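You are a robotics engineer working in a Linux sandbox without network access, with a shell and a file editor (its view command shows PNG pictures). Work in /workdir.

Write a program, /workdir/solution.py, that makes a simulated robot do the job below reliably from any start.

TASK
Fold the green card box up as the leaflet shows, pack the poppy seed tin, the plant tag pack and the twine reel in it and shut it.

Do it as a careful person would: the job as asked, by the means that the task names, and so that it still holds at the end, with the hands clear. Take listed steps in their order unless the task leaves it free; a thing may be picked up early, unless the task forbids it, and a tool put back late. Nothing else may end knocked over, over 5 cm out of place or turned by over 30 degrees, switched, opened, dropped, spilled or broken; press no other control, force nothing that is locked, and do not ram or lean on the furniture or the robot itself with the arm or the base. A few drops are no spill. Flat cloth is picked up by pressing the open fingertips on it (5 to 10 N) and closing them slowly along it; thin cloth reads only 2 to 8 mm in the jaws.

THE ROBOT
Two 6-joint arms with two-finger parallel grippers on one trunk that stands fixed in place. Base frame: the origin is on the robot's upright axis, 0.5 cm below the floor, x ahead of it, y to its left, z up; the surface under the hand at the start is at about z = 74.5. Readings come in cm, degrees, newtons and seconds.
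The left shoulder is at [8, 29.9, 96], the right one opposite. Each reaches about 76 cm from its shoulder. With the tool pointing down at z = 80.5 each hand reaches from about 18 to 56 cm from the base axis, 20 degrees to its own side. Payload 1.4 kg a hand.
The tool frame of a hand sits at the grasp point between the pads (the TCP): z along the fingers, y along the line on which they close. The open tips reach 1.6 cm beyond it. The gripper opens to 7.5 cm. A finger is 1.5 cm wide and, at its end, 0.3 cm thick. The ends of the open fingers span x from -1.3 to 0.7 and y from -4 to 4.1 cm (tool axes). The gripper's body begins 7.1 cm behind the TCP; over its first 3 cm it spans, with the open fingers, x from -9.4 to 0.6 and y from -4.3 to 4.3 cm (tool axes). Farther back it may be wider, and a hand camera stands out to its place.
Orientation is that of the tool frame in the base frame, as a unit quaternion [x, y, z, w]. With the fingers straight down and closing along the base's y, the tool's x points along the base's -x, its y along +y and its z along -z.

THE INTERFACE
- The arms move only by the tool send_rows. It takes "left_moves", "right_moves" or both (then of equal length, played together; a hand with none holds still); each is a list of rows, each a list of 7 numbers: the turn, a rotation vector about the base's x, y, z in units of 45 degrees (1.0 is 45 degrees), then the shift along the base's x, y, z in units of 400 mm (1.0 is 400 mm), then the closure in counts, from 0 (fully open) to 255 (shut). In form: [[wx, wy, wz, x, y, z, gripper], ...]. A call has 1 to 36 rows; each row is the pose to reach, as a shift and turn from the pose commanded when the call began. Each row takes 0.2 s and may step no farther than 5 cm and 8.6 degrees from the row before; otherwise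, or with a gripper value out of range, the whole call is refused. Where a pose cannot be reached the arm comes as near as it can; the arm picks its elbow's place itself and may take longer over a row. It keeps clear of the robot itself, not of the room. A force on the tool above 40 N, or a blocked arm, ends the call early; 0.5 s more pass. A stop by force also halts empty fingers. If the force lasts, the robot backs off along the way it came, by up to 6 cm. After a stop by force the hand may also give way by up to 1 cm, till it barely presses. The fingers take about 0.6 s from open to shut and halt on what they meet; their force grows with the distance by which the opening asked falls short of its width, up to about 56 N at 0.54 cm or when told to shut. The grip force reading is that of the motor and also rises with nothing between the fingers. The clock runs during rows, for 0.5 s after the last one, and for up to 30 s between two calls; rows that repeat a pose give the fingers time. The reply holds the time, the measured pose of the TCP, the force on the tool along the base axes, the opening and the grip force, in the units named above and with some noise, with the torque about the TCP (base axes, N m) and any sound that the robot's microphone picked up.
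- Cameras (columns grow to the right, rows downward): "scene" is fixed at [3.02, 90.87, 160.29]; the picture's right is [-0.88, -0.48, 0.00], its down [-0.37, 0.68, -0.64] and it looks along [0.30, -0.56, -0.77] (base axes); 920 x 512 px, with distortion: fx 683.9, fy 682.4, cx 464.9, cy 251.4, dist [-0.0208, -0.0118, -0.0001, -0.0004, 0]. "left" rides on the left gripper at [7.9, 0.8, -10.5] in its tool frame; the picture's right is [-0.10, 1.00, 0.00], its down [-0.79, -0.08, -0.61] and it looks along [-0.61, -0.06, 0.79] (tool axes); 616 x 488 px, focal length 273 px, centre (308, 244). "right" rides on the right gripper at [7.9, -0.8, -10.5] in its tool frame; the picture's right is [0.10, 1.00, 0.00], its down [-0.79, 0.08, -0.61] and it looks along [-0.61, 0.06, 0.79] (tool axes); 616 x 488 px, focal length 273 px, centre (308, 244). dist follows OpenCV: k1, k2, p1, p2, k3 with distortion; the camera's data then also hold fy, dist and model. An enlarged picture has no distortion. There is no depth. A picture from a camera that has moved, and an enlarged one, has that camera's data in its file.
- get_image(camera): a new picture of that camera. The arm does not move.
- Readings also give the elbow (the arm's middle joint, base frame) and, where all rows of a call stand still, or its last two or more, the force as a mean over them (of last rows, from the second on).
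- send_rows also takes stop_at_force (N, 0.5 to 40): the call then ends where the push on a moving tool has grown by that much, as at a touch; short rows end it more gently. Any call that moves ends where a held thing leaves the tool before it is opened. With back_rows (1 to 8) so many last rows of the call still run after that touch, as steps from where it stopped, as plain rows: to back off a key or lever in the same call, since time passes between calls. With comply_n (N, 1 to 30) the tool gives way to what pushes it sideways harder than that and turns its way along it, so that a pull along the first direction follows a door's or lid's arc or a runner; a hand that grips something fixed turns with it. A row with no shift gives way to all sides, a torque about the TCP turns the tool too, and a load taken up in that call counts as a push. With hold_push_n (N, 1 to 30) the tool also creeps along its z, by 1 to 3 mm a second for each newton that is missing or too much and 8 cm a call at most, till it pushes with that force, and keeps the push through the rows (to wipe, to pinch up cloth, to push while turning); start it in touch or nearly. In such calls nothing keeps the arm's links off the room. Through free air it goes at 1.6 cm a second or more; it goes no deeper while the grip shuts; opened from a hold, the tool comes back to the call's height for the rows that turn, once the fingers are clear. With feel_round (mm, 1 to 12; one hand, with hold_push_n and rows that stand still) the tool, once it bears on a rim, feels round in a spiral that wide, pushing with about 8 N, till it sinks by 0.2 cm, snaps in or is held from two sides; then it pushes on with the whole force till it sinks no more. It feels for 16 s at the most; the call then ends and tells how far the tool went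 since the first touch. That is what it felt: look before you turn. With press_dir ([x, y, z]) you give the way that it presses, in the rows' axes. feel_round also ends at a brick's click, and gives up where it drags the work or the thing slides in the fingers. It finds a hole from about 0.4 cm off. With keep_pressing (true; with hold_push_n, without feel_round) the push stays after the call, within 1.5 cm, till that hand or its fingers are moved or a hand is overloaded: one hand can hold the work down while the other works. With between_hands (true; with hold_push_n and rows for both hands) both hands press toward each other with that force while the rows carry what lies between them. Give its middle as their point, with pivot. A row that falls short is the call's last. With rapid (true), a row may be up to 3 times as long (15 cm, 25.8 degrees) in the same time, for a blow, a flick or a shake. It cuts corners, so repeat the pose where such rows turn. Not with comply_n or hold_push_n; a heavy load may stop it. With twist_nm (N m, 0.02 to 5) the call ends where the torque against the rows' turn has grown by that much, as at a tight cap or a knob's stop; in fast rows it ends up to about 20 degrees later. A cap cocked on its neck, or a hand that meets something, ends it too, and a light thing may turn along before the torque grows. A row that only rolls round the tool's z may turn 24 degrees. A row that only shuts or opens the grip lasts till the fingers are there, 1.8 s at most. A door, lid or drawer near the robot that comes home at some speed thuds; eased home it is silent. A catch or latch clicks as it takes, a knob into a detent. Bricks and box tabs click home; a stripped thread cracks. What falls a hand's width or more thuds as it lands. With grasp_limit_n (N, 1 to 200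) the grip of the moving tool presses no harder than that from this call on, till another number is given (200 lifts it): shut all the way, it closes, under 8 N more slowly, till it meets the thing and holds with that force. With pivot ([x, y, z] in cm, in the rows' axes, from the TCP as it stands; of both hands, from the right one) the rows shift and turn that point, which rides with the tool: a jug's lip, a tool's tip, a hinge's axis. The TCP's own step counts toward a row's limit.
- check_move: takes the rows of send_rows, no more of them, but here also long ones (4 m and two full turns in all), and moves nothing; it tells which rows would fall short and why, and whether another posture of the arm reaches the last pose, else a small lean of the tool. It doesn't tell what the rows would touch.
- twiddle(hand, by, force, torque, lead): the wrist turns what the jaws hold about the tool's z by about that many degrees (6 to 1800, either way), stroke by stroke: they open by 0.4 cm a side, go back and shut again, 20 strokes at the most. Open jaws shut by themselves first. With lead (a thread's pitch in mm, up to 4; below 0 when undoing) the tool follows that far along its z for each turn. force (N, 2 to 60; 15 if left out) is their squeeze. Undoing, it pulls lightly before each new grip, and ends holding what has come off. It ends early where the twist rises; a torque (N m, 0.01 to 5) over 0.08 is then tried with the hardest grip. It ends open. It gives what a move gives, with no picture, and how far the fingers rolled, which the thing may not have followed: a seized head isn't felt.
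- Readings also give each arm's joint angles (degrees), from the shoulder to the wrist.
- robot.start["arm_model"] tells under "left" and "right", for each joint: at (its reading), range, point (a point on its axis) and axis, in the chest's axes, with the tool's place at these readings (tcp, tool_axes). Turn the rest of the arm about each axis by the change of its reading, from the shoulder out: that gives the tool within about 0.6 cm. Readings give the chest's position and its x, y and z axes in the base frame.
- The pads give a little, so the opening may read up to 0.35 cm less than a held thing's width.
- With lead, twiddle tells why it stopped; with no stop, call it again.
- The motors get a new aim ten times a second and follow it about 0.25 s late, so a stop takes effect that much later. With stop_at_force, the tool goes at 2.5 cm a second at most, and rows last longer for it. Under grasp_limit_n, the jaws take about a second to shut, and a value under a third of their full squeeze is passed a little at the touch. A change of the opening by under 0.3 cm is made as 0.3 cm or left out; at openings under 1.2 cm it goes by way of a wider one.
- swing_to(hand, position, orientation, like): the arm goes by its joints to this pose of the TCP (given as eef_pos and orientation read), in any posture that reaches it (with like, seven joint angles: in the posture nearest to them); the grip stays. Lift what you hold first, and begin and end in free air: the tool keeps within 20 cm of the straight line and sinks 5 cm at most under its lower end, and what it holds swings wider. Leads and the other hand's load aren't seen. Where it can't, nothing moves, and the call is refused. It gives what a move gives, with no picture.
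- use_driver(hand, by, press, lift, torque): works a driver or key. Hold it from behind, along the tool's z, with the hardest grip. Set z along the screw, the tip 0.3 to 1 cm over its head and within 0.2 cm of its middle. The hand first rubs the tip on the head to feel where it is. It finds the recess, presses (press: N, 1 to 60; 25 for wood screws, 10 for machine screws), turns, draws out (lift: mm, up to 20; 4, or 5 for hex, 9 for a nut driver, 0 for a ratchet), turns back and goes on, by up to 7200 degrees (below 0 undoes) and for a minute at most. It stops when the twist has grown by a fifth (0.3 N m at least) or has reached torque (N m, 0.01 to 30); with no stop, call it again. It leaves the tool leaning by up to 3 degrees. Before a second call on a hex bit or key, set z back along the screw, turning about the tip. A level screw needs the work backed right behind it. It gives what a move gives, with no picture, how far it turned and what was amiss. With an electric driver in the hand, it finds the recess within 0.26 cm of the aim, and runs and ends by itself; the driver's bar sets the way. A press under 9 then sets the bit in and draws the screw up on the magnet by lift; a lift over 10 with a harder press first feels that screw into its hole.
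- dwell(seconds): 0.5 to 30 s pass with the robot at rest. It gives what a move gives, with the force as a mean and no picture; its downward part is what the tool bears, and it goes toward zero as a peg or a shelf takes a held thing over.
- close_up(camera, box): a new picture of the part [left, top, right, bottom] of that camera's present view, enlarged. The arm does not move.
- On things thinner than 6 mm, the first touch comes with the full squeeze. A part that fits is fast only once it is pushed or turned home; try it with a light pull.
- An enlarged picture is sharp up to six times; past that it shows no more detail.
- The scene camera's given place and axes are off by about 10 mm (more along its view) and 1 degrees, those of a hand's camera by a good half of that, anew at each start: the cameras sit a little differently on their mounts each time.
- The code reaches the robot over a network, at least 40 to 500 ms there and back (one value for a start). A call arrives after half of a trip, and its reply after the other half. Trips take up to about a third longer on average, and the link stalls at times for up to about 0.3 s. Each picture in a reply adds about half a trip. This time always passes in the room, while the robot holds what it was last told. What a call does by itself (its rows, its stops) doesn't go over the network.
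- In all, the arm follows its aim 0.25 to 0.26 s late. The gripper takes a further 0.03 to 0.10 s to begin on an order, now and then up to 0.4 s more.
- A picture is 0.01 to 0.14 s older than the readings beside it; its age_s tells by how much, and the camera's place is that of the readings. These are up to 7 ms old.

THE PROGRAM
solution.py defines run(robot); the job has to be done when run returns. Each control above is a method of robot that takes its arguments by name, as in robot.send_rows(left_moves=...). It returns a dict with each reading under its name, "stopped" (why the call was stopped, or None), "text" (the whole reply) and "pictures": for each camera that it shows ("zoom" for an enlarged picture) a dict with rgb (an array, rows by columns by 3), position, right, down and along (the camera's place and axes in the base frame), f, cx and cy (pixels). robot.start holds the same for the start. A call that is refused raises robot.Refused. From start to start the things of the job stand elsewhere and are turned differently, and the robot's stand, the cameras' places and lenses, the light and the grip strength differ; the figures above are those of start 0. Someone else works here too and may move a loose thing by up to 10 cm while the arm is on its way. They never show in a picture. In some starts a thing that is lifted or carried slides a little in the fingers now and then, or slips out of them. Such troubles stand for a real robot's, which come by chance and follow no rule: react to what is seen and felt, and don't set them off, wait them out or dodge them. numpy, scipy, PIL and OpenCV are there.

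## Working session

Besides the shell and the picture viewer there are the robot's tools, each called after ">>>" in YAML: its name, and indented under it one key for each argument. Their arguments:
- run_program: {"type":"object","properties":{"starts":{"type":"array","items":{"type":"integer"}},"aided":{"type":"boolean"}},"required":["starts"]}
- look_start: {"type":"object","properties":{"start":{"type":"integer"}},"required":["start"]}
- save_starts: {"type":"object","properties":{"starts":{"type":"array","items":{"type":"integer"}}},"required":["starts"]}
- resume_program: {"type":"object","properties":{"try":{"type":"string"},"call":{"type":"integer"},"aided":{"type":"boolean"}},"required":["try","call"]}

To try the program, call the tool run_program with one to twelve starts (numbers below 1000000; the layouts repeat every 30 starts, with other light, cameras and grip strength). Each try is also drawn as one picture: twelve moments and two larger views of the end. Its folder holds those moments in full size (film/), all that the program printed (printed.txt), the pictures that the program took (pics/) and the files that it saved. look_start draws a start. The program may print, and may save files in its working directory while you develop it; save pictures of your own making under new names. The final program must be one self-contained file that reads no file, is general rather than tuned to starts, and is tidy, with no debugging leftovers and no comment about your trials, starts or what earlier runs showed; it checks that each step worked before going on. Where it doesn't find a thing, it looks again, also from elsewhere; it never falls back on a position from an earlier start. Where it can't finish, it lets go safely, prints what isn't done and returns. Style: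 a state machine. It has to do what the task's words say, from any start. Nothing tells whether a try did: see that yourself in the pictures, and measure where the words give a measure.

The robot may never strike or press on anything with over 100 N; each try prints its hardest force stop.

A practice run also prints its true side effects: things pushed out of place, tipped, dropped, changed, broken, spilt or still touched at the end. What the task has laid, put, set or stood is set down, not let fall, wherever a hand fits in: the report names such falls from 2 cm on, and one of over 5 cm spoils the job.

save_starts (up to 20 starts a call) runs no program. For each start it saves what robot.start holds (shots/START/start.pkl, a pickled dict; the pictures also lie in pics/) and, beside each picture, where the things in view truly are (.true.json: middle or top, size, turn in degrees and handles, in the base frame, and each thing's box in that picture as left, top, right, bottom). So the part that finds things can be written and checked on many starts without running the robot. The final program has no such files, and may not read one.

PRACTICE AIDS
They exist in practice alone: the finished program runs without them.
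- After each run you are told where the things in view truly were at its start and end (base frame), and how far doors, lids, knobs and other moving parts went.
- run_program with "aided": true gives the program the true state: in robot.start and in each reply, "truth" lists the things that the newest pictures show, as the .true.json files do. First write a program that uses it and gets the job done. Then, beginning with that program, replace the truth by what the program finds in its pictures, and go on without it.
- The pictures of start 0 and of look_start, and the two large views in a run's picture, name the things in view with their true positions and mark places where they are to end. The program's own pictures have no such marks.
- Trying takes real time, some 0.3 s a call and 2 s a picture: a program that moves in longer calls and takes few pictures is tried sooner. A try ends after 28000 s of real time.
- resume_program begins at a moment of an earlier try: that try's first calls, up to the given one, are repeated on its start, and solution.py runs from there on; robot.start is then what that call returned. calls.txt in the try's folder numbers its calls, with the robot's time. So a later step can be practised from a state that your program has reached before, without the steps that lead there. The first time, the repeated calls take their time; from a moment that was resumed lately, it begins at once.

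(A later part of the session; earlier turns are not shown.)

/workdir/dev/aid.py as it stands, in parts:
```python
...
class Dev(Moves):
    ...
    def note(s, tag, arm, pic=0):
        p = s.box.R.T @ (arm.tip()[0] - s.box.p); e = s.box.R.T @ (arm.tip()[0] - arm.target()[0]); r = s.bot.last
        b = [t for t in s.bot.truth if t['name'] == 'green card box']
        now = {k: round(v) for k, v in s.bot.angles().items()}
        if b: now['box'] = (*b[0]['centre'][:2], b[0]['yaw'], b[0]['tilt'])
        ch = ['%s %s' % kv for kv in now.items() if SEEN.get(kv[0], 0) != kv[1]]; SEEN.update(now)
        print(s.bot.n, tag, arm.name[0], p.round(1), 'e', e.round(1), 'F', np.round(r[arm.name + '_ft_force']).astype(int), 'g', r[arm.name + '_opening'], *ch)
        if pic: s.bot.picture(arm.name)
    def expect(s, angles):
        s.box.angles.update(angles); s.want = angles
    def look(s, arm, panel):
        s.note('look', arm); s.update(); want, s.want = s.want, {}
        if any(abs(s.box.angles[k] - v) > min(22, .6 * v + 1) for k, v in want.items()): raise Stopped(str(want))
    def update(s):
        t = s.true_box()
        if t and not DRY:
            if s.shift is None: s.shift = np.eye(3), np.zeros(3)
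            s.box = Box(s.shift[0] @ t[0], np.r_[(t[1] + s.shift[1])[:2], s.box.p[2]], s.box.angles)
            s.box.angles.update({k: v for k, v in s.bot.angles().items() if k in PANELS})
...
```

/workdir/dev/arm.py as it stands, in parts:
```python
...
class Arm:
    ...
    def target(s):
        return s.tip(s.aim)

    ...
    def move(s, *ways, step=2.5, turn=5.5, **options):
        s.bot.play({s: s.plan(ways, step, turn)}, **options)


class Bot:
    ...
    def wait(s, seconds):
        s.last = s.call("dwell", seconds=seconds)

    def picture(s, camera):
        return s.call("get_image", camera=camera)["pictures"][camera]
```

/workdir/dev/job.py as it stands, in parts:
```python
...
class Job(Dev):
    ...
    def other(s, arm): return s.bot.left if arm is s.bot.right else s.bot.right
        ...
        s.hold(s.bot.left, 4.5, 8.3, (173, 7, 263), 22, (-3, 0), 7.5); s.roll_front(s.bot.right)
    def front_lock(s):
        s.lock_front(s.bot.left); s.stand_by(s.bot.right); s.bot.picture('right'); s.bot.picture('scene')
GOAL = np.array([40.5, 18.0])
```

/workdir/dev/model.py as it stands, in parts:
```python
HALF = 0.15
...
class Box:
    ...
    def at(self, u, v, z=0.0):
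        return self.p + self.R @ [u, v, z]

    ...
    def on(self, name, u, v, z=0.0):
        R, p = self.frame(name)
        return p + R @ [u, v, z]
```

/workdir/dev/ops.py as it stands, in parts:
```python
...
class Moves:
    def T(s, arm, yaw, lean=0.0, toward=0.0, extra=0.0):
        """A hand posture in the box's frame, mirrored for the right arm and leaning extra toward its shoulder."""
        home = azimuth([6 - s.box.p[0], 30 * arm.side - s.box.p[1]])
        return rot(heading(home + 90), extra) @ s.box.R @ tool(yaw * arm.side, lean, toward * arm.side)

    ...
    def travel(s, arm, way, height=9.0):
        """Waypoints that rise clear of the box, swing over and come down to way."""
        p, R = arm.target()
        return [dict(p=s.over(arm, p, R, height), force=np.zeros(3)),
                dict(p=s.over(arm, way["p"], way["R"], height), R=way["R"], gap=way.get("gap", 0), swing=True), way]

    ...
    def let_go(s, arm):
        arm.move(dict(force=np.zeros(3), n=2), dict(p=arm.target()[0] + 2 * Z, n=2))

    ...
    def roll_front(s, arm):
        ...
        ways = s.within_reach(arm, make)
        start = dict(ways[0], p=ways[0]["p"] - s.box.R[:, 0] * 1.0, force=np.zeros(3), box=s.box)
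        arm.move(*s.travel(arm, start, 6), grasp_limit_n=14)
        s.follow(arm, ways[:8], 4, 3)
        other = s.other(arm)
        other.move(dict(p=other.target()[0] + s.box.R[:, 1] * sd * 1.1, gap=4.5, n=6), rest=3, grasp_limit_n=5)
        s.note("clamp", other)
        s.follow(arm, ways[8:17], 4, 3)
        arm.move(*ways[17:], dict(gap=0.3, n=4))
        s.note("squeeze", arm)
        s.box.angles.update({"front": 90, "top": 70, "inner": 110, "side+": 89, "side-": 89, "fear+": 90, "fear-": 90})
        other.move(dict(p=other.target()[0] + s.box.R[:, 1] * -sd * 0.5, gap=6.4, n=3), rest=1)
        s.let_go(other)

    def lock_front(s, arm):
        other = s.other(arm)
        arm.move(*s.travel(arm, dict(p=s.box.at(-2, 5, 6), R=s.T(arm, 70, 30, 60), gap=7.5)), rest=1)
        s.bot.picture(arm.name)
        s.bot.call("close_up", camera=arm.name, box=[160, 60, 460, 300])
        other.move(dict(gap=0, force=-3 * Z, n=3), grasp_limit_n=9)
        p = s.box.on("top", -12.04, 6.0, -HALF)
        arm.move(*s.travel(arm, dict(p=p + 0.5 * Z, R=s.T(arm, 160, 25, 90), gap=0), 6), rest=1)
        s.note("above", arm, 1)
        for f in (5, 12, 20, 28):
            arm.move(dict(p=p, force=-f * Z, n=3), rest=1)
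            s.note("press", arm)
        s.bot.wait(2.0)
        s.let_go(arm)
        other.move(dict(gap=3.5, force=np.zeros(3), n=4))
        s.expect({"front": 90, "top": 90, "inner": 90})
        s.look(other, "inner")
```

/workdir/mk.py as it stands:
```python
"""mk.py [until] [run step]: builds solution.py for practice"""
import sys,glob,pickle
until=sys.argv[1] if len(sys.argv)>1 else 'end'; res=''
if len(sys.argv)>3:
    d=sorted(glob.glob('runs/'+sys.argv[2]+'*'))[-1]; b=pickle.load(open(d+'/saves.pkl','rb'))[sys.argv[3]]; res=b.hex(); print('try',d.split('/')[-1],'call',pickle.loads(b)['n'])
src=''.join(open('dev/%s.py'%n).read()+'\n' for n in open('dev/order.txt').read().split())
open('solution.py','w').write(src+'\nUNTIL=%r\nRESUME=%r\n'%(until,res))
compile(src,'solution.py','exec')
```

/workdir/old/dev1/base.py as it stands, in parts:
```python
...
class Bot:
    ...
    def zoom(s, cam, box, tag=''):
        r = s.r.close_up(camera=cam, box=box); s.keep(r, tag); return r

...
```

View /workdir/m.png

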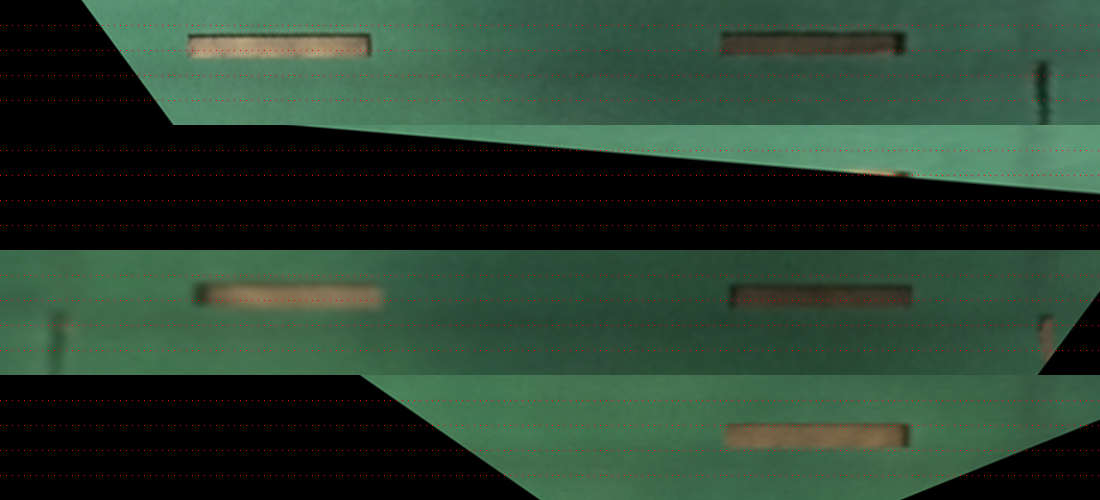

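```bash
cd /workdir && python3 - <<'E'
s=open('dev/ops.py').read()
a=s.index("        arm.move(*s.travel(arm, dict(p=s.box.at(-2, 5, 6)"); b=s.index("        other.move(dict(gap=0, force=-3 * Z")
s=s[:a]+s[b:]
s=s.replace('p = s.box.on("top", -12.04, 6.0, -HALF)','T = s.T(arm, 170, 24, 25)\n        p = s.box.on("top", -12.04, 5.5, -HALF) - T @ [-3.5, 0, -4.2]').replace("dict(p=p + 0.5 * Z, R=s.T(arm, 160, 25, 90), gap=0), 6)","dict(p=p + 1.5 * Z, R=T, gap=0), 7)")
open('dev/ops.py','w').write(s)
E
python3 mk.py end 043 front_lock; python3 dev/dry.py 40.5 13 2 front_lock
```

```text
try 043_start21 call 128
front_lock ikr 30.2 r.finger/fear- 0.0 r.finger/front 0.0 r.finger/top 0.1 r.finger/inner 0.1 ikl 27.3 l.finger/fear+ 0.3 l.finger/front 0.4 l.finger/top 0.2 l.finger/inner 0.2
time 233
```

>>> resume_program:
  try: "043_start21"
  call: 128
  aided: true

```text
start 21: the program ran to its end; ended at 255 s after 10 calls; force stops 0; side effects: swap box front is still touched; swap box inner is still touched; picture: runs/044_start21/film.png
truly, at the start (base frame, cm): green card box middle [43.7, 16.5, 74.0], turned -91.0 degrees; poppy seed tin middle [30.1, -10.3, 75.3], turned -90.0 degrees; green card box inside top [43.9, 16.5, 74.2], turned -91.0 degrees; plant tag pack middle [38.7, -10.3, 75.1], turned -86.0 degrees; twine reel middle [47.2, -10.2, 75.2], turned -90.0 degrees; green card box wall top middle [32.0, 16.7, 74.0], turned to -0.0 degrees (shut 90.0, open 0.0); green card box inner wall middle [29.4, 16.7, 74.0], turned to 0.0 degrees (shut 90.0, open 0.0); green card box front wall middle [34.7, 16.7, 74.0], turned to -0.0 degrees (shut 90.0, open 0.0); green card box right front ear middle [34.3, 4.7, 74.0], turned to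 -0.0 degrees (shut 90.0, open 0.0); green card box right side middle [43.6, 4.5, 74.0], turned to 0.0 degrees (shut 90.0, open 0.0); green card box left front ear middle [34.7, 28.7, 74.0], turned to -0.0 degrees (shut 90.0, open 0.0); goods tray middle [38.7, -10.3, 74.4], turned -90.0 degrees; green card box left side middle [43.9, 28.6, 74.0], turned to 0.0 degrees (shut 90.0, open 0.0); green card box back wall middle [52.8, 16.4, 74.0], turned to -0.0 degrees (shut 90.0, open 0.0); green card box right back ear middle [52.6, 4.4, 74.0], turned to 0.0 degrees (shut 90.0, open 0.0); green card box left back ear middle [52.9, 28.4, 74.0], turned to 0.0 degrees (shut 90.0, open 0.0)
truly, at the end (base frame, cm): green card box middle [40.7, 12.7, 74.0], turned -89.0 degrees; poppy seed tin middle [30.1, -10.3, 75.3], turned -90.0 degrees; twine reel middle [47.2, -10.2, 75.2], turned -90.0 degrees; green card box right front ear middle [34.5, 5.8, 76.5], turned to 89.3 degrees (shut 90.0, open 0.0); green card box inner wall middle [35.7, 12.6, 77.3], turned to 90.7 degrees (shut 90.0, open 0.0); green card box front wall middle [33.9, 12.6, 76.4], turned to 86.9 degrees (shut 90.0, open 0.0); green card box wall top middle [34.1, 12.6, 78.9], turned to 56.0 degrees (shut 90.0, open 0.0); green card box right side middle [40.9, 3.0, 76.4], turned to 87.9 degrees (shut 90.0, open 0.0); green card box left side middle [40.6, 22.4, 76.4], turned to 87.9 degrees (shut 90.0, open 0.0); green card box right back ear middle [49.8, 3.1, 76.4], turned to -0.6 degrees (shut 90.0, open 0.0); green card box back wall middle [49.7, 12.8, 74.0], turned to -0.0 degrees (shut 90.0, open 0.0); goods tray middle [38.7, -10.3, 74.4], turned -90.0 degrees; green card box left back ear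 middle [49.5, 22.6, 76.4], turned to 0.5 degrees (shut 90.0, open 0.0); green card box lid middle [58.2, 13.0, 74.0], turned to 0.0 degrees (shut 90.0, open 0.0); green card box right lid wing middle [58.7, 2.0, 74.0], turned to 0.0 degrees (shut 90.0, open 0.0); green card box left lid wing middle [58.4, 23.9, 74.0], turned to 0.0 degrees (shut 90.0, open 0.0)
truly, parts that move: green card box wall top turns from 90 (shut) to 0 (open) degrees: -0 at the start, -0 to 69.7 on the way, 56 at the end; green card box inner wall turns from 90 (shut) to 0 (open) degrees: 0 at the start, 0 to 110.5 on the way, 90.7 at the end; green card box front wall turns from 90 (shut) to 0 (open) degrees: -0 at the start, -0 to 90.6 on the way, 86.9 at the end; green card box right front ear turns from 90 (shut) to 0 (open) degrees: -0 at the start, -0 to 104.3 on the way, 89.3 at the end; green card box right side turns from 90 (shut) to 0 (open) degrees: 0 at the start, 0 to 88.3 on the way, 87.9 at the end; green card box left front ear turns from 90 (shut) to 0 (open) degrees: -0 at the start, -0 to 90.1 on the way, 89.3 at the end; green card box left side turns from 90 (shut) to 0 (open) degrees: 0 at the start, 0 to 92 on the way, 87.9 at the end; green card box back wall turns from 90 (shut) to 0 (open) degrees: -0 at the start, -0.1 to -0 on the way, -0 at the end
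== front_lock 128 t 239.9
130 above l [-10.9   5.8   4.5] e [-0.1  0.4  0.6] F [0 1 6] g 3.26 fear- 90 fear+ 90 inner 110 front 90 top 70 side- 88 side+ 92 bear- -1 box (41.3, 12.9, -88.0, 0)
132 press l [-10.8   6.1   4. ] e [0.1 0.6 1.6] F [ 1  1 17] g 0.63
133 press l [-10.8   6.2   3.8] e [0.  0.8 1.4] F [-1  3 24] g 0.0
134 press l [-10.7   6.3   3.7] e [0.1 0.8 1.3] F [-3  3 32] g 0.0
135 press l [-10.8   6.4   3.4] e [0.  0.9 1. ] F [-2  1 36] g 0.0
138 look r [-6.1 -5.1  1.7] e [0.2 0.2 0.3] F [2 3 0] g 3.55 fear- 89 fear+ 89 inner 92 front 87 top 57 side+ 88 box (40.8, 12.7, -89.0, 0)
FAIL front_lock Stopped("{'front': 90, 'top': 90, 'inner': 90}")
```

```bash
cd /workdir && python3 - <<'E'
s=open('dev/ops.py').read()
s=s.replace("        other.move(dict(gap=0, force=-3 * Z, n=3), grasp_limit_n=9)\n","""        other.move(dict(gap=2.0, force=-2 * Z, n=3), rest=2)
        s.note("open", other)
        other.move(dict(gap=0, force=-6 * Z, n=8), rest=2)
        s.note("shut", other)
        other.move(dict(force=-25 * Z, n=4), rest=2, grasp_limit_n=9)
        s.note("down", other)
        other.move(dict(force=-3 * Z, n=2))
""").replace("T @ [-3.5, 0, -4.2]","T @ [-3.5, 0, -2.8]").replace("(5, 12, 20, 28)","(12, 24)")
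open('dev/ops.py','w').write(s)
E
python3 mk.py end 043 front_lock
```

```text
try 043_start21 call 128
```

>>> resume_program:
  try: "043_start21"
  call: 128
  aided: true

```text
start 21: the program ran to its end; ended at 258 s after 11 calls; force stops 0; side effects: swap box front is still touched; swap box inner is still touched; picture: runs/045_start21/film.png
truly, at the start (base frame, cm): green card box middle [43.7, 16.5, 74.0], turned -91.0 degrees; poppy seed tin middle [30.1, -10.3, 75.3], turned -90.0 degrees; green card box inside top [43.9, 16.5, 74.2], turned -91.0 degrees; plant tag pack middle [38.7, -10.3, 75.1], turned -86.0 degrees; twine reel middle [47.2, -10.2, 75.2], turned -90.0 degrees; green card box wall top middle [32.0, 16.7, 74.0], turned to -0.0 degrees (shut 90.0, open 0.0); green card box inner wall middle [29.4, 16.7, 74.0], turned to 0.0 degrees (shut 90.0, open 0.0); green card box front wall middle [34.7, 16.7, 74.0], turned to -0.0 degrees (shut 90.0, open 0.0); green card box right front ear middle [34.3, 4.7, 74.0], turned to -0.0 degrees (shut 90.0, open 0.0); green card box right side middle [43.6, 4.5, 74.0], turned to 0.0 degrees (shut 90.0, open 0.0); green card box left front ear middle [34.7, 28.7, 74.0], turned to -0.0 degrees (shut 90.0, open 0.0); goods tray middle [38.7, -10.3, 74.4], turned -90.0 degrees; green card box left side middle [43.9, 28.6, 74.0], turned to 0.0 degrees (shut 90.0, open 0.0); green card box back wall middle [52.8, 16.4, 74.0], turned to -0.0 degrees (shut 90.0, open 0.0); green card box right back ear middle [52.6, 4.4, 74.0], turned to 0.0 degrees (shut 90.0, open 0.0); green card box left back ear middle [52.9, 28.4, 74.0], turned to 0.0 degrees (shut 90.0, open 0.0)
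truly, at the end (base frame, cm): green card box middle [40.7, 12.4, 74.0], turned -91.0 degrees; poppy seed tin middle [30.1, -10.3, 75.3], turned -90.0 degrees; twine reel middle [47.2, -10.2, 75.2], turned -90.0 degrees; green card box right front ear middle [34.2, 5.6, 76.5], turned to 89.3 degrees (shut 90.0, open 0.0); green card box inner wall middle [35.7, 12.4, 77.3], turned to 92.4 degrees (shut 90.0, open 0.0); green card box front wall middle [33.9, 12.4, 76.4], turned to 86.9 degrees (shut 90.0, open 0.0); green card box wall top middle [34.0, 12.4, 78.9], turned to 54.6 degrees (shut 90.0, open 0.0); green card box right side middle [40.5, 2.6, 76.4], turned to 87.9 degrees (shut 90.0, open 0.0); green card box left side middle [40.8, 22.1, 76.4], turned to 87.9 degrees (shut 90.0, open 0.0); green card box right back ear middle [49.5, 2.5, 76.4], turned to -0.6 degrees (shut 90.0, open 0.0); green card box back wall middle [49.7, 12.2, 74.0], turned to 0.0 degrees (shut 90.0, open 0.0); goods tray middle [38.7, -10.3, 74.4], turned -90.0 degrees; green card box left back ear middle [49.8, 22.0, 76.4], turned to 0.5 degrees (shut 90.0, open 0.0); green card box lid middle [58.2, 12.1, 74.0], turned to 0.0 degrees (shut 90.0, open 0.0); green card box right lid wing middle [58.3, 1.2, 74.0], turned to 0.0 degrees (shut 90.0, open 0.0); green card box left lid wing middle [58.6, 23.1, 74.0], turned to 0.0 degrees (shut 90.0, open 0.0)
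truly, parts that move: green card box wall top turns from 90 (shut) to 0 (open) degrees: -0 at the start, -0 to 69.7 on the way, 54.6 at the end; green card box inner wall turns from 90 (shut) to 0 (open) degrees: 0 at the start, 0 to 111.5 on the way, 92.4 at the end; green card box front wall turns from 90 (shut) to 0 (open) degrees: -0 at the start, -0 to 90 on the way, 86.9 at the end; green card box right front ear turns from 90 (shut) to 0 (open) degrees: -0 at the start, -0 to 89.6 on the way, 89.3 at the end; green card box right side turns from 90 (shut) to 0 (open) degrees: 0 at the start, 0 to 88.3 on the way, 87.9 at the end; green card box left front ear turns from 90 (shut) to 0 (open) degrees: -0 at the start, -0 to -0 on the way, -0 at the end; green card box left side turns from 90 (shut) to 0 (open) degrees: 0 at the start, 0 to 91.8 on the way, 87.9 at the end; green card box back wall turns from 90 (shut) to 0 (open) degrees: -0 at the start, -0.6 to -0 on the way, 0 at the end
== front_lock 128 t 239.9
129 open r [-6.3 -5.3  1.5] e [0.  0.  0.1] F [2 1 0] g 2.03 fear- 90 side+ 88 inner 102 front 89 top 62 side- 88 bear- -1 box (41.1, 12.7, -88.0, 0)
130 shut r [-6.4 -5.5  1.3] e [-0.1 -0.2 -0.1] F [0 1 2] g 0.88 inner 111 front 90 top 69 back -1 box (41.6, 12.6, -89.0, 0)
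131 down r [-7.  -6.   0.8] e [-0.7 -0.7 -0.6] F [ 1  1 23] g 0.88 back 0
133 above l [-10.6   5.9   5.2] e [-0.2  0.1 -0. ] F [0 0 1] g 3.67 box (41.6, 12.5, -89.0, 0)
135 press l [-10.    6.3   4. ] e [0.4 0.6 0.4] F [-2  0 19] g 1.17 inner 112 top 68
136 press l [-9.8  6.9  3.8] e [0.5 1.2 0.1] F [-3  2 31] g 0.0
139 look r [-6.3 -5.4  1.5] e [ 0.  -0.1  0.1] F [ 1  1 -1] g 3.53 fear- 89 inner 92 front 87 top 55 box (40.7, 12.4, -91.0, 0)
FAIL front_lock Stopped("{'front': 90, 'top': 90, 'inner': 90}")
```

```bash
cd /workdir && python3 - <<'E'
s=open('dev/ops.py').read()
a=s.index("    def lock_front")
s=s[:a]+'''    def lock_front(s, arm):
        other = s.other(arm)
        other.move(dict(gap=2.0, force=-2 * Z, n=3), rest=2)
        other.move(dict(gap=1.3), rest=4)
        s.note("shut", other)
        T = s.T(arm, 170, 24, 25)
        p = s.box.on("top", -12.04, 5.5, -HALF) - T @ [-3.5, 0, -2.8]
        arm.move(*s.travel(arm, dict(p=p + 1.5 * Z, R=T, gap=0), 7), dict(p=p, force=-6 * Z, n=3), rest=1, grasp_limit_n=200)
        s.note("press", arm)
        for gap in (1.0, 0.7, 0.4):
            other.move(dict(gap=gap), rest=6, grasp_limit_n=200)
            s.note("gap %s" % s.bot.last["right_gripper_force"], other)
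        s.bot.wait(2.0)
        s.let_go(arm)
        other.move(dict(gap=3.5, force=np.zeros(3), n=4))
        s.expect({"front": 90, "top": 90, "inner": 90})
        s.look(other, "inner")
'''
open('dev/ops.py','w').write(s)
E
python3 mk.py end 043 front_lock
```

```text
try 043_start21 call 128
```

>>> resume_program:
  try: "043_start21"
  call: 128
  aided: true

```text
start 21: the program ran to its end; ended at 259 s after 9 calls; force stops 0; side effects: swap box front is still touched; swap box inner is still touched; picture: runs/046_start21/film.png
truly, at the start (base frame, cm): green card box middle [43.7, 16.5, 74.0], turned -91.0 degrees; poppy seed tin middle [30.1, -10.3, 75.3], turned -90.0 degrees; green card box inside top [43.9, 16.5, 74.2], turned -91.0 degrees; plant tag pack middle [38.7, -10.3, 75.1], turned -86.0 degrees; twine reel middle [47.2, -10.2, 75.2], turned -90.0 degrees; green card box wall top middle [32.0, 16.7, 74.0], turned to -0.0 degrees (shut 90.0, open 0.0); green card box inner wall middle [29.4, 16.7, 74.0], turned to 0.0 degrees (shut 90.0, open 0.0); green card box front wall middle [34.7, 16.7, 74.0], turned to -0.0 degrees (shut 90.0, open 0.0); green card box right front ear middle [34.3, 4.7, 74.0], turned to -0.0 degrees (shut 90.0, open 0.0); green card box right side middle [43.6, 4.5, 74.0], turned to 0.0 degrees (shut 90.0, open 0.0); green card box left front ear middle [34.7, 28.7, 74.0], turned to -0.0 degrees (shut 90.0, open 0.0); goods tray middle [38.7, -10.3, 74.4], turned -90.0 degrees; green card box left side middle [43.9, 28.6, 74.0], turned to 0.0 degrees (shut 90.0, open 0.0); green card box back wall middle [52.8, 16.4, 74.0], turned to -0.0 degrees (shut 90.0, open 0.0); green card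 box right back ear middle [52.6, 4.4, 74.0], turned to 0.0 degrees (shut 90.0, open 0.0); green card box left back ear middle [52.9, 28.4, 74.0], turned to 0.0 degrees (shut 90.0, open 0.0)
truly, at the end (base frame, cm): green card box middle [40.6, 12.6, 74.0], turned -89.0 degrees; poppy seed tin middle [30.1, -10.3, 75.3], turned -90.0 degrees; green card box inside top [40.8, 12.6, 74.2], turned -89.0 degrees; twine reel middle [47.2, -10.2, 75.2], turned -90.0 degrees; green card box right front ear middle [34.3, 5.7, 76.5], turned to 89.3 degrees (shut 90.0, open 0.0); green card box inner wall middle [35.6, 12.6, 77.3], turned to 91.3 degrees (shut 90.0, open 0.0); green card box front wall middle [33.8, 12.6, 76.4], turned to 86.9 degrees (shut 90.0, open 0.0); green card box wall top middle [34.0, 12.6, 78.9], turned to 55.3 degrees (shut 90.0, open 0.0); green card box right side middle [40.7, 2.9, 76.4], turned to 87.9 degrees (shut 90.0, open 0.0); green card box left side middle [40.5, 22.4, 76.4], turned to 87.9 degrees (shut 90.0, open 0.0); green card box right back ear middle [49.7, 2.9, 76.4], turned to -0.6 degrees (shut 90.0, open 0.0); green card box back wall middle [49.6, 12.7, 74.0], turned to 0.0 degrees (shut 90.0, open 0.0); goods tray middle [38.7, -10.3, 74.4], turned -90.0 degrees; green card box left back ear middle [49.5, 22.4, 76.4], turned to 0.5 degrees (shut 90.0, open 0.0); green card box lid middle [58.1, 12.8, 74.0], turned to 0.0 degrees (shut 90.0, open 0.0); green card box right lid wing middle [58.5, 1.8, 74.0], turned to 0.0 degrees (shut 90.0, open 0.0)
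truly, parts that move: green card box wall top turns from 90 (shut) to 0 (open) degrees: -0 at the start, -0 to 70.2 on the way, 55.3 at the end; green card box inner wall turns from 90 (shut) to 0 (open) degrees: 0 at the start, 0 to 110.4 on the way, 91.3 at the end; green card box front wall turns from 90 (shut) to 0 (open) degrees: -0 at the start, -0 to 90 on the way, 86.9 at the end; green card box right front ear turns from 90 (shut) to 0 (open) degrees: -0 at the start, -0 to 89.8 on the way, 89.3 at the end; green card box right side turns from 90 (shut) to 0 (open) degrees: 0 at the start, 0 to 88.4 on the way, 87.9 at the end; green card box left front ear turns from 90 (shut) to 0 (open) degrees: -0 at the start, -0 to -0 on the way, -0 at the end; green card box left side turns from 90 (shut) to 0 (open) degrees: 0 at the start, 0 to 91.8 on the way, 87.9 at the end; green card box back wall turns from 90 (shut) to 0 (open) degrees: -0 at the start, -0.2 to -0 on the way, 0 at the end
== front_lock 128 t 239.9
130 shut r [-6.3 -5.4  1.5] e [ 0.1 -0.1  0.1] F [2 2 0] g 1.28 fear- 90 side+ 88 inner 110 front 90 top 64 side- 88 bear- -1 box (41.5, 12.7, -88.0, 0)
131 press l [-10.1   5.9   4.1] e [0.2 0.2 0.4] F [-1  1 11] g 0.0 inner 107 top 67 box (41.4, 12.7, -88.0, 0)
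132 gap 3.3 r [-6.3 -5.4  1.5] e [-0.  -0.1  0.1] F [ 0 -1  0] g 1.01 inner 110 top 69 box (41.5, 12.7, -88.0, 0)
133 gap 26.9 r [-6.4 -5.4  1.5] e [-0.1 -0.1  0.1] F [0 1 1] g 0.86 top 70
134 gap 41.1 r [-6.4 -5.3  1.5] e [-0.1 -0.   0.1] F [0 0 1] g 0.85
137 look r [-6.2 -5.3  1.6] e [0.1 0.  0.1] F [1 1 0] g 3.55 fear- 89 inner 91 front 87 top 55 box (40.6, 12.6, -89.0, 0)
FAIL front_lock Stopped("{'front': 90, 'top': 90, 'inner': 90}")
```

```bash
cd /workdir && python3 - <<'E'
s=open('dev/ops.py').read()
a=s.index("    def lock_front")
s=s[:a]+'''    def lock_front(s, arm):
        other = s.other(arm)
        other.move(dict(gap=2.0, force=-2 * Z, n=3), rest=2)
        other.move(dict(gap=0, n=4), rest=4)
        other.move(dict(gap=0), grasp_limit_n=9)
        s.note("shut", other); s.update()
        T = s.T(arm, 180, 18, 120)
        p = s.box.at(-6.55, 5.5, 5.1)
        arm.move(*s.travel(arm, dict(p=p + 1.0 * Z, R=T, gap=0), 7), dict(p=p, n=3), rest=1, grasp_limit_n=200)
        for f in (3, 8, 16, 24):
            arm.move(dict(force=-f * Z, n=2), rest=1)
            s.note("press", arm, f == 8)
        s.bot.wait(2.0)
        s.let_go(arm)
        other.move(dict(gap=3.5, force=np.zeros(3), n=4))
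        s.expect({"front": 90, "top": 90, "inner": 90})
        s.look(other, "inner")
'''
open('dev/ops.py','w').write(s)
E
python3 mk.py end 043 front_lock
```

```text
try 043_start21 call 128
```

>>> resume_program:
  try: "043_start21"
  call: 128
  aided: true

```text
start 21: the program ran to its end; ended at 259 s after 12 calls; force stops 0; side effects: swap box front is still touched; swap box inner is still touched; picture: runs/047_start21/film.png
truly, at the start (base frame, cm): green card box middle [43.7, 16.5, 74.0], turned -91.0 degrees; poppy seed tin middle [30.1, -10.3, 75.3], turned -90.0 degrees; green card box inside top [43.9, 16.5, 74.2], turned -91.0 degrees; plant tag pack middle [38.7, -10.3, 75.1], turned -86.0 degrees; twine reel middle [47.2, -10.2, 75.2], turned -90.0 degrees; green card box wall top middle [32.0, 16.7, 74.0], turned to -0.0 degrees (shut 90.0, open 0.0); green card box inner wall middle [29.4, 16.7, 74.0], turned to 0.0 degrees (shut 90.0, open 0.0); green card box front wall middle [34.7, 16.7, 74.0], turned to -0.0 degrees (shut 90.0, open 0.0); green card box right front ear middle [34.3, 4.7, 74.0], turned to -0.0 degrees (shut 90.0, open 0.0); green card box right side middle [43.6, 4.5, 74.0], turned to 0.0 degrees (shut 90.0, open 0.0); green card box left front ear middle [34.7, 28.7, 74.0], turned to -0.0 degrees (shut 90.0, open 0.0); goods tray middle [38.7, -10.3, 74.4], turned -90.0 degrees; green card box left side middle [43.9, 28.6, 74.0], turned to 0.0 degrees (shut 90.0, open 0.0); green card box back wall middle [52.8, 16.4, 74.0], turned to -0.0 degrees (shut 90.0, open 0.0); green card box right back ear middle [52.6, 4.4, 74.0], turned to 0.0 degrees (shut 90.0, open 0.0); green card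 box left back ear middle [52.9, 28.4, 74.0], turned to 0.0 degrees (shut 90.0, open 0.0)
truly, at the end (base frame, cm): green card box middle [40.7, 12.5, 74.0], turned -90.0 degrees; poppy seed tin middle [30.1, -10.3, 75.3], turned -90.0 degrees; green card box inside top [40.9, 12.5, 74.2], turned -90.0 degrees; plant tag pack middle [38.7, -10.3, 75.1], turned -86.0 degrees; twine reel middle [47.2, -10.2, 75.2], turned -90.0 degrees; green card box right front ear middle [34.3, 5.7, 76.5], turned to 89.3 degrees (shut 90.0, open 0.0); green card box inner wall middle [35.7, 12.5, 77.3], turned to 93.2 degrees (shut 90.0, open 0.0); green card box front wall middle [33.9, 12.5, 76.4], turned to 86.9 degrees (shut 90.0, open 0.0); green card box wall top middle [34.0, 12.5, 79.0], turned to 53.2 degrees (shut 90.0, open 0.0); green card box right side middle [40.7, 2.8, 76.4], turned to 87.9 degrees (shut 90.0, open 0.0); green card box left side middle [40.7, 22.2, 76.4], turned to 87.9 degrees (shut 90.0, open 0.0); green card box right back ear middle [49.6, 2.7, 76.4], turned to -0.6 degrees (shut 90.0, open 0.0); green card box back wall middle [49.7, 12.5, 74.0], turned to 0.0 degrees (shut 90.0, open 0.0); green card box left back ear middle [49.7, 22.2, 76.4], turned to 0.5 degrees (shut 90.0, open 0.0); goods tray middle [38.7, -10.3, 74.4], turned -90.0 degrees; green card box lid middle [58.2, 12.5, 74.0], turned to 0.0 degrees (shut 90.0, open 0.0)
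truly, parts that move: green card box wall top turns from 90 (shut) to 0 (open) degrees: -0 at the start, -0 to 69.7 on the way, 53.2 at the end; green card box inner wall turns from 90 (shut) to 0 (open) degrees: 0 at the start, 0 to 114.4 on the way, 93.2 at the end; green card box front wall turns from 90 (shut) to 0 (open) degrees: -0 at the start, -0 to 90.2 on the way, 86.9 at the end; green card box right front ear turns from 90 (shut) to 0 (open) degrees: -0 at the start, -0 to 89.7 on the way, 89.3 at the end; green card box right side turns from 90 (shut) to 0 (open) degrees: 0 at the start, 0 to 88.3 on the way, 87.9 at the end; green card box left front ear turns from 90 (shut) to 0 (open) degrees: -0 at the start, -0 to -0 on the way, -0 at the end; green card box left side turns from 90 (shut) to 0 (open) degrees: 0 at the start, 0 to 91.8 on the way, 87.9 at the end; green card box back wall turns from 90 (shut) to 0 (open) degrees: -0 at the start, -0.7 to -0 on the way, 0 at the end
== front_lock 128 t 239.9
131 shut r [-6.3 -5.3  1.5] e [ 0.  -0.   0.1] F [2 0 1] g 0.86 fear- 90 side+ 88 inner 114 front 90 top 66 side- 88 back -1 bear- -1 box (41.6, 12.7, -89.0, 0)
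133 press l [-6.7  5.5  5.1] e [-0.2  0.   0. ] F [-2 -1  6] g 0.0 box (41.6, 12.6, -89.0, 0)
134 press l [-6.7  5.5  5.1] e [-0.2  0.  -0. ] F [ 1  1 14] g 0.0 back 0
136 press l [-6.8  5.6  5. ] e [-0.3  0.1 -0.1] F [ 1  0 23] g 0.0
137 press l [-7.3  5.7  4.6] e [-0.7  0.2 -0.5] F [-1  1 28] g 0.0
140 look r [-6.7 -4.9  1.5] e [0.  0.  0.1] F [1 2 0] g 3.55 fear- 89 inner 93 front 87 top 53 box (40.7, 12.5, -90.0, 0)
FAIL front_lock Stopped("{'front': 90, 'top': 90, 'inner': 90}")
```

```bash
cd /workdir && python3 - <<'E'
import cv2,glob
f=sorted(glob.glob('runs/047_start21/pics/*.png'))[-1]; a=cv2.imread(f)[130:330,200:420]
b=cv2.imread(sorted(glob.glob('runs/043_start21/pics/*zoom.png'))[-1])[90:390,10:340]
import numpy as np
cv2.imwrite('m.png',np.hstack([cv2.resize(a,(660,600),interpolation=cv2.INTER_CUBIC),cv2.resize(b,(660,600),interpolation=cv2.INTER_CUBIC)])*1.5)
E
```

```text
[ WARN:0@0.042] global loadsave.cpp:1063 imwrite_ Unsupported depth image for selected encoder is fallbacked to CV_8U.
```

View /workdir/m.png

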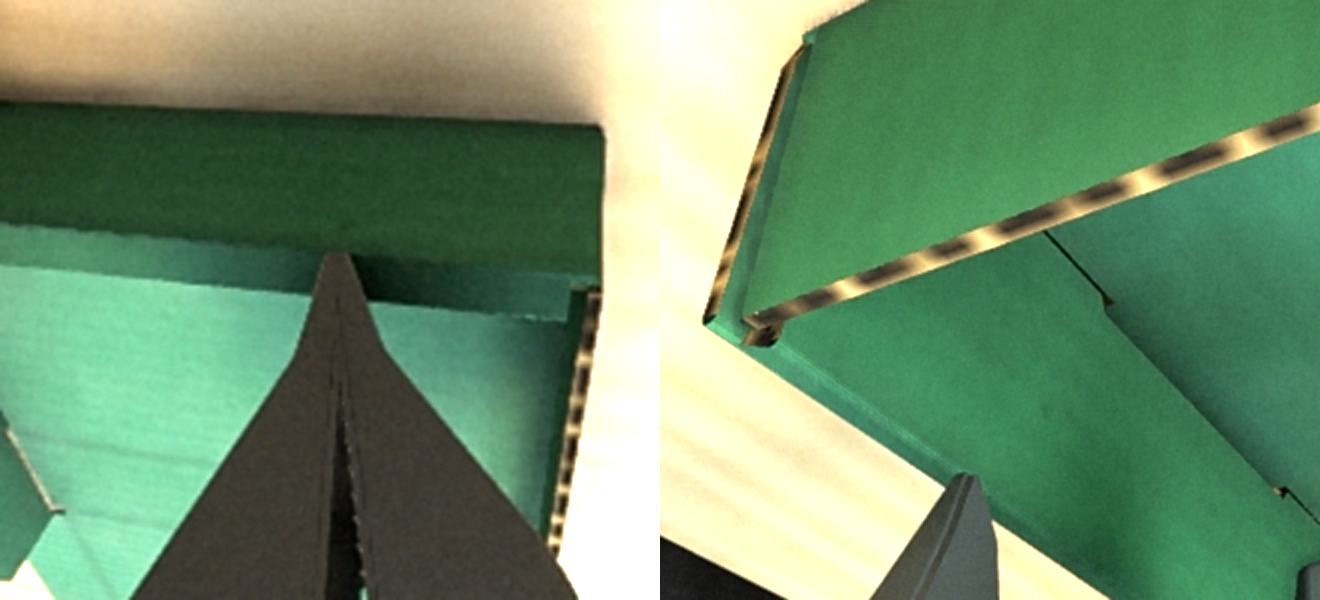

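```bash
cd /workdir && python3 - <<'E'
s=open('dev/ops.py').read()
s=s.replace('''        other.move(dict(gap=0, n=4), rest=4)
        other.move(dict(gap=0), grasp_limit_n=9)
''','''        other.move(dict(gap=1.3), rest=3)
        other.move(dict(gap=0.9), rest=6)
''').replace('s.note("shut", other)','s.note("shut %s" % s.bot.last["right_gripper_force"], other)').replace("at(-6.55, 5.5, 5.1)","at(-6.15, 5.5, 5.1)").replace("s.T(arm, 180, 18, 120)","s.T(arm, 180, 18, 70)")
open('dev/ops.py','w').write(s)
E
python3 mk.py end 043 front_lock
```

```text
try 043_start21 call 128
```

>>> resume_program:
  try: "043_start21"
  call: 128
  aided: true

```text
start 21: the program ran to its end; ended at 265 s after 16 calls; force stops 0; side effects: none; picture: runs/048_start21/film.png
truly, at the start (base frame, cm): green card box middle [43.7, 16.5, 74.0], turned -91.0 degrees; poppy seed tin middle [30.1, -10.3, 75.3], turned -90.0 degrees; green card box inside top [43.9, 16.5, 74.2], turned -91.0 degrees; plant tag pack middle [38.7, -10.3, 75.1], turned -86.0 degrees; twine reel middle [47.2, -10.2, 75.2], turned -90.0 degrees; green card box wall top middle [32.0, 16.7, 74.0], turned to -0.0 degrees (shut 90.0, open 0.0); green card box inner wall middle [29.4, 16.7, 74.0], turned to 0.0 degrees (shut 90.0, open 0.0); green card box front wall middle [34.7, 16.7, 74.0], turned to -0.0 degrees (shut 90.0, open 0.0); green card box right front ear middle [34.3, 4.7, 74.0], turned to -0.0 degrees (shut 90.0, open 0.0); green card box right side middle [43.6, 4.5, 74.0], turned to 0.0 degrees (shut 90.0, open 0.0); green card box left front ear middle [34.7, 28.7, 74.0], turned to -0.0 degrees (shut 90.0, open 0.0); goods tray middle [38.7, -10.3, 74.4],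 turned -90.0 degrees; green card box left side middle [43.9, 28.6, 74.0], turned to 0.0 degrees (shut 90.0, open 0.0); green card box back wall middle [52.8, 16.4, 74.0], turned to -0.0 degrees (shut 90.0, open 0.0); green card box right back ear middle [52.6, 4.4, 74.0], turned to 0.0 degrees (shut 90.0, open 0.0); green card box left back ear middle [52.9, 28.4, 74.0], turned to 0.0 degrees (shut 90.0, open 0.0)
truly, at the end (base frame, cm): green card box middle [41.5, 12.5, 74.0], turned -89.0 degrees; poppy seed tin middle [30.1, -10.3, 75.3], turned -90.0 degrees; green card box inside top [41.7, 12.5, 74.2], turned -89.0 degrees; plant tag pack middle [38.7, -10.3, 75.1], turned -86.0 degrees; twine reel middle [47.2, -10.2, 75.2], turned -90.0 degrees; green card box left front ear middle [35.1, 19.2, 76.4], turned to 89.6 degrees (shut 90.0, open 0.0); green card box wall top middle [35.2, 12.4, 78.8], turned to 82.3 degrees (shut 90.0, open 0.0); green card box inner wall middle [35.6, 12.4, 76.5], turned to 96.7 degrees (shut 90.0, open 0.0); green card box front wall middle [34.9, 12.4, 76.4], turned to 89.4 degrees (shut 90.0, open 0.0); green card box left side middle [41.4, 22.2, 76.4], turned to 88.9 degrees (shut 90.0, open 0.0); green card box right front ear middle [35.3, 5.6, 76.4], turned to 89.6 degrees (shut 90.0, open 0.0); goods tray middle [38.7, -10.3, 74.4], turned -90.0 degrees; green card box left back ear middle [50.3, 22.4, 76.4], turned to 0.5 degrees (shut 90.0, open 0.0); green card box right side middle [41.7, 2.8, 76.4], turned to 88.9 degrees (shut 90.0, open 0.0); green card box back wall middle [50.6, 12.7, 74.0], turned to -0.1 degrees (shut 90.0, open 0.0); green card box right back ear middle [50.7, 3.0, 76.4], turned to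 -0.6 degrees (shut 90.0, open 0.0)
truly, parts that move: green card box wall top turns from 90 (shut) to 0 (open) degrees: -0 at the start, -0 to 83.7 on the way, 82.3 at the end; green card box inner wall turns from 90 (shut) to 0 (open) degrees: 0 at the start, 0 to 114 on the way, 96.7 at the end; green card box front wall turns from 90 (shut) to 0 (open) degrees: -0 at the start, -0 to 90.2 on the way, 89.4 at the end; green card box right front ear turns from 90 (shut) to 0 (open) degrees: -0 at the start, -0 to 89.8 on the way, 89.6 at the end; green card box right side turns from 90 (shut) to 0 (open) degrees: 0 at the start, 0 to 88.9 on the way, 88.9 at the end; green card box left front ear turns from 90 (shut) to 0 (open) degrees: -0 at the start, -0 to 89.7 on the way, 89.6 at the end; green card box left side turns from 90 (shut) to 0 (open) degrees: 0 at the start, 0 to 91.8 on the way, 88.9 at the end; green card box back wall turns from 90 (shut) to 0 (open) degrees: -0 at the start, -0.7 to -0 on the way, -0.1 at the end
== front_lock 128 t 239.9
TEXT 131 ['stopped in row 2 (right hand): left']
132 shut 4.3 r [-6.3 -5.4  1.5] e [-0.  -0.1  0.1] F [0 1 1] g 0.92 fear- 90 side+ 88 inner 114 front 90 top 66 side- 88 bear- -1 box (41.6, 12.6, -89.0, 0)
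134 press l [-6.3  5.5  5.3] e [-0.1 -0.   0.2] F [2 2 7] g 0.0
135 press l [-6.3  5.5  5.2] e [-0.1  0.   0.1] F [-1  0 13] g 0.0
TEXT 137 ['heard: click, click']
137 press l [-6.2  5.6  5. ] e [-0.1  0.1 -0.1] F [ 0  1 21] g 0.0 fear+ 90 inner 100 top 80 side- 89 side+ 89 box (41.6, 12.5, -89.0, 0)
138 press l [-6.3  5.6  4.9] e [-0.2  0.1 -0.2] F [ 1  2 30] g 0.0 top 81
141 look r [-6.8 -4.9  1.5] e [-0.2 -0.   0. ] F [ 2  1 -1] g 3.47 inner 97 front 89 top 82 box (41.5, 12.5, -89.0, 0)
== end 144 t 264.1
```

```bash
cd /workdir && cp dev/ops.py old/ops_ridge.py && python3 - <<'E'
s=open('dev/ops.py').read()
a=s.index("        arm.move(*ways[17:], dict(gap=0.3, n=4))")
s=s[:a]+'''        other.move(dict(p=other.target()[0] + s.box.R[:, 1] * -sd * 0.5, gap=6.4, n=3), rest=1, grasp_limit_n=200)
        arm.move(*ways[17:23], rest=1)
        s.note("roll", arm)
        arm.move(dict(force=-9 * Z, n=2), rest=1)
        s.note("low", arm)
        arm.move(dict(p=s.box.at(-6.3, spot[1], 0.6), force=-3 * Z, gap=0, n=6), rest=5, grasp_limit_n=200)
        s.note("squeeze", arm)
        arm.move(dict(gap=0), rest=3, grasp_limit_n=9)
        s.note("ease", arm)
        arm.move(dict(gap=3.0, force=np.zeros(3), n=4), grasp_limit_n=200)
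        s.expect({"front": 90, "top": 90, "inner": 90, "side+": 89, "side-": 89, "fear+": 90, "fear-": 90})
        s.look(arm, "inner")
'''
open('dev/ops.py','w').write(s)
s=open('dev/job.py').read()
s=s.replace("s.lock_front(s.bot.left); ","")
open('dev/job.py','w').write(s)
E
python3 mk.py front_lock 035 front_roll
```

```text
try 035_start21 call 116
```

>>> resume_program:
  try: "035_start21"
  call: 116
  aided: true

```text
start 21: the program ran to its end; ended at 245 s after 16 calls; force stops 0; side effects: swap box is still touched; picture: runs/049_start21/film.png
truly, at the start (base frame, cm): green card box middle [43.7, 16.5, 74.0], turned -91.0 degrees; poppy seed tin middle [30.1, -10.3, 75.3], turned -90.0 degrees; green card box inside top [43.9, 16.5, 74.2], turned -91.0 degrees; plant tag pack middle [38.7, -10.3, 75.1], turned -86.0 degrees; twine reel middle [47.2, -10.2, 75.2], turned -90.0 degrees; green card box wall top middle [32.0, 16.7, 74.0], turned to -0.0 degrees (shut 90.0, open 0.0); green card box inner wall middle [29.4, 16.7, 74.0], turned to 0.0 degrees (shut 90.0, open 0.0); green card box front wall middle [34.7, 16.7, 74.0], turned to -0.0 degrees (shut 90.0, open 0.0); green card box right front ear middle [34.3, 4.7, 74.0], turned to -0.0 degrees (shut 90.0, open 0.0); green card box right side middle [43.6, 4.5, 74.0], turned to 0.0 degrees (shut 90.0, open 0.0); green card box left front ear middle [34.7, 28.7, 74.0], turned to -0.0 degrees (shut 90.0, open 0.0); goods tray middle [38.7, -10.3, 74.4], turned -90.0 degrees; green card box left side middle [43.9, 28.6, 74.0], turned to 0.0 degrees (shut 90.0, open 0.0); green card box back wall middle [52.8, 16.4, 74.0], turned to -0.0 degrees (shut 90.0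, open 0.0); green card box right back ear middle [52.6, 4.4, 74.0], turned to 0.0 degrees (shut 90.0, open 0.0); green card box left back ear middle [52.9, 28.4, 74.0], turned to 0.0 degrees (shut 90.0, open 0.0)
truly, at the end (base frame, cm): green card box middle [41.3, 12.9, 74.0], turned -88.0 degrees; poppy seed tin middle [30.1, -10.3, 75.3], turned -90.0 degrees; twine reel middle [47.2, -10.2, 75.2], turned -90.0 degrees; green card box right front ear middle [35.2, 6.0, 76.4], turned to 89.6 degrees (shut 90.0, open 0.0); green card box left back ear middle [49.9, 22.9, 76.4], turned to 0.5 degrees (shut 90.0, open 0.0); green card box left side middle [40.9, 22.6, 76.4], turned to 89.7 degrees (shut 90.0, open 0.0); green card box front wall middle [34.6, 12.7, 76.4], turned to 89.5 degrees (shut 90.0, open 0.0); green card box inner wall middle [35.3, 12.7, 76.6], turned to 101.1 degrees (shut 90.0, open 0.0); green card box wall top middle [34.9, 12.7, 78.8], turned to 77.9 degrees (shut 90.0, open 0.0); green card box right side middle [41.6, 3.3, 76.4], turned to 89.8 degrees (shut 90.0, open 0.0); green card box back wall middle [50.3, 13.2, 74.0], turned to 0.0 degrees (shut 90.0, open 0.0); green card box left front ear middle [34.7, 19.4, 76.4], turned to 89.6 degrees (shut 90.0, open 0.0); green card box left lid wing middle [58.7, 24.5, 74.0], turned to 0.0 degrees (shut 90.0, open 0.0); green card box lid middle [58.8, 13.5, 74.0], turned to -0.0 degrees (shut 90.0, open 0.0); green card box right back ear middle [50.6, 3.6, 76.4], turned to -0.6 degrees (shut 90.0, open 0.0); goods tray middle [38.7, -10.3, 74.4], turned -90.0 degrees
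truly, parts that move: green card box wall top turns from 90 (shut) to 0 (open) degrees: -0 at the start, -0 to 98.2 on the way, 77.9 at the end; green card box inner wall turns from 90 (shut) to 0 (open) degrees: 0 at the start, 0 to 110.1 on the way, 101.1 at the end; green card box front wall turns from 90 (shut) to 0 (open) degrees: -0 at the start, -0 to 90.6 on the way, 89.5 at the end; green card box right front ear turns from 90 (shut) to 0 (open) degrees: -0 at the start, -0 to 104.3 on the way, 89.6 at the end; green card box right side turns from 90 (shut) to 0 (open) degrees: 0 at the start, 0 to 90 on the way, 89.8 at the end; green card box left front ear turns from 90 (shut) to 0 (open) degrees: -0 at the start, -0 to 90.1 on the way, 89.6 at the end; green card box left side turns from 90 (shut) to 0 (open) degrees: 0 at the start, 0 to 92 on the way, 89.7 at the end; green card box back wall turns from 90 (shut) to 0 (open) degrees: -0 at the start, -0 to -0 on the way, 0 at the end
== front_roll 116 t 213.5
122 clamp l [4.3 7.1 0.5] e [-0.2 -0.1 -0.3] F [ 2  4 24] g 5.38 bear+ 7 side+ 92 inner 6 fear- 85 top 7 front 79 fear+ 89 side- 69 bear- -1 box (41.2, 13.0, -88.0, 0)
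TEXT 127 ['stopped in row 13 (right hand): left']
128 roll r [-5.7 -5.4  2.5] e [-0.2 -0.1  0.4] F [-3 -2 11] g 2.57 fear- 90 bear+ 0 side+ 90 top 98 inner 49 front 90 side- 90 fear+ 90 box (41.3, 12.9, -88.0, 0)
129 low r [-5.9 -5.5  1.3] e [-0.4 -0.2 -0.7] F [ 0  0 10] g 2.56 inner 58
130 squeeze r [-6.6 -5.4  1.4] e [-0.3 -0.1  0.8] F [ 1 -2 14] g 0.85 inner 110 top 70
131 ease r [-6.7 -5.3  1.3] e [-0.4 -0.   0.7] F [-1 -3  9] g 0.92 inner 103 top 78
132 look r [-7.  -5.5  0.6] e [-0.7 -0.2 -0. ] F [-1 -2  8] g 2.93 inner 101
== front_lock 132 t 245.0
```

```bash
cd /workdir && python3 - <<'E'
s=open('dev/ops.py').read()
s+='''
    def lock_front(s, arm):
        T = s.T(arm, 90, 38, 160)
        p = s.box.at(-5.85, 3.0 * arm.side, 4.9) - T @ [-0.4, -0.75 * np.sign(T[:, 1] @ s.box.R[:, 0]), -2.6]
        arm.move(*s.travel(arm, dict(p=p + 1.5 * Z, R=T, gap=0), 7), dict(p=p, n=2))
        for f in (8, 16, 24):
            arm.move(dict(force=s.box.R @ [-0.2 * f, 0, -f], n=2), rest=1)
            s.note("press", arm)
        s.bot.wait(3.0)
        s.let_go(arm)
        s.look(arm, "inner")
'''
open('dev/ops.py','w').write(s)
s=open('dev/job.py').read()
s=s.replace("    def front_lock(s):\n        ","    def front_lock(s):\n        s.lock_front(s.bot.right); s.let_go(s.bot.left); ").replace("; s.bot.picture('right'); s.bot.picture('scene')","")
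open('dev/job.py','w').write(s)
E
python3 mk.py end 049 front_lock;  python3 dev/dry.py 40.5 13 2 front_lock
```

```text
try 049_start21 call 132
front_lock ikr 30.2 l.finger/side+ 0.5 l.finger/bear+ 0.4 Lcam/Rfinger 1.4 ghost/real 1.4 Lcam/Rbody 1.6 ghost/ghost 1.3 r.finger/front 0.5 r.finger/top 0.2 r.finger/inner 0.2 r.g/plate 2.5 ikl 35.2
time 236
```

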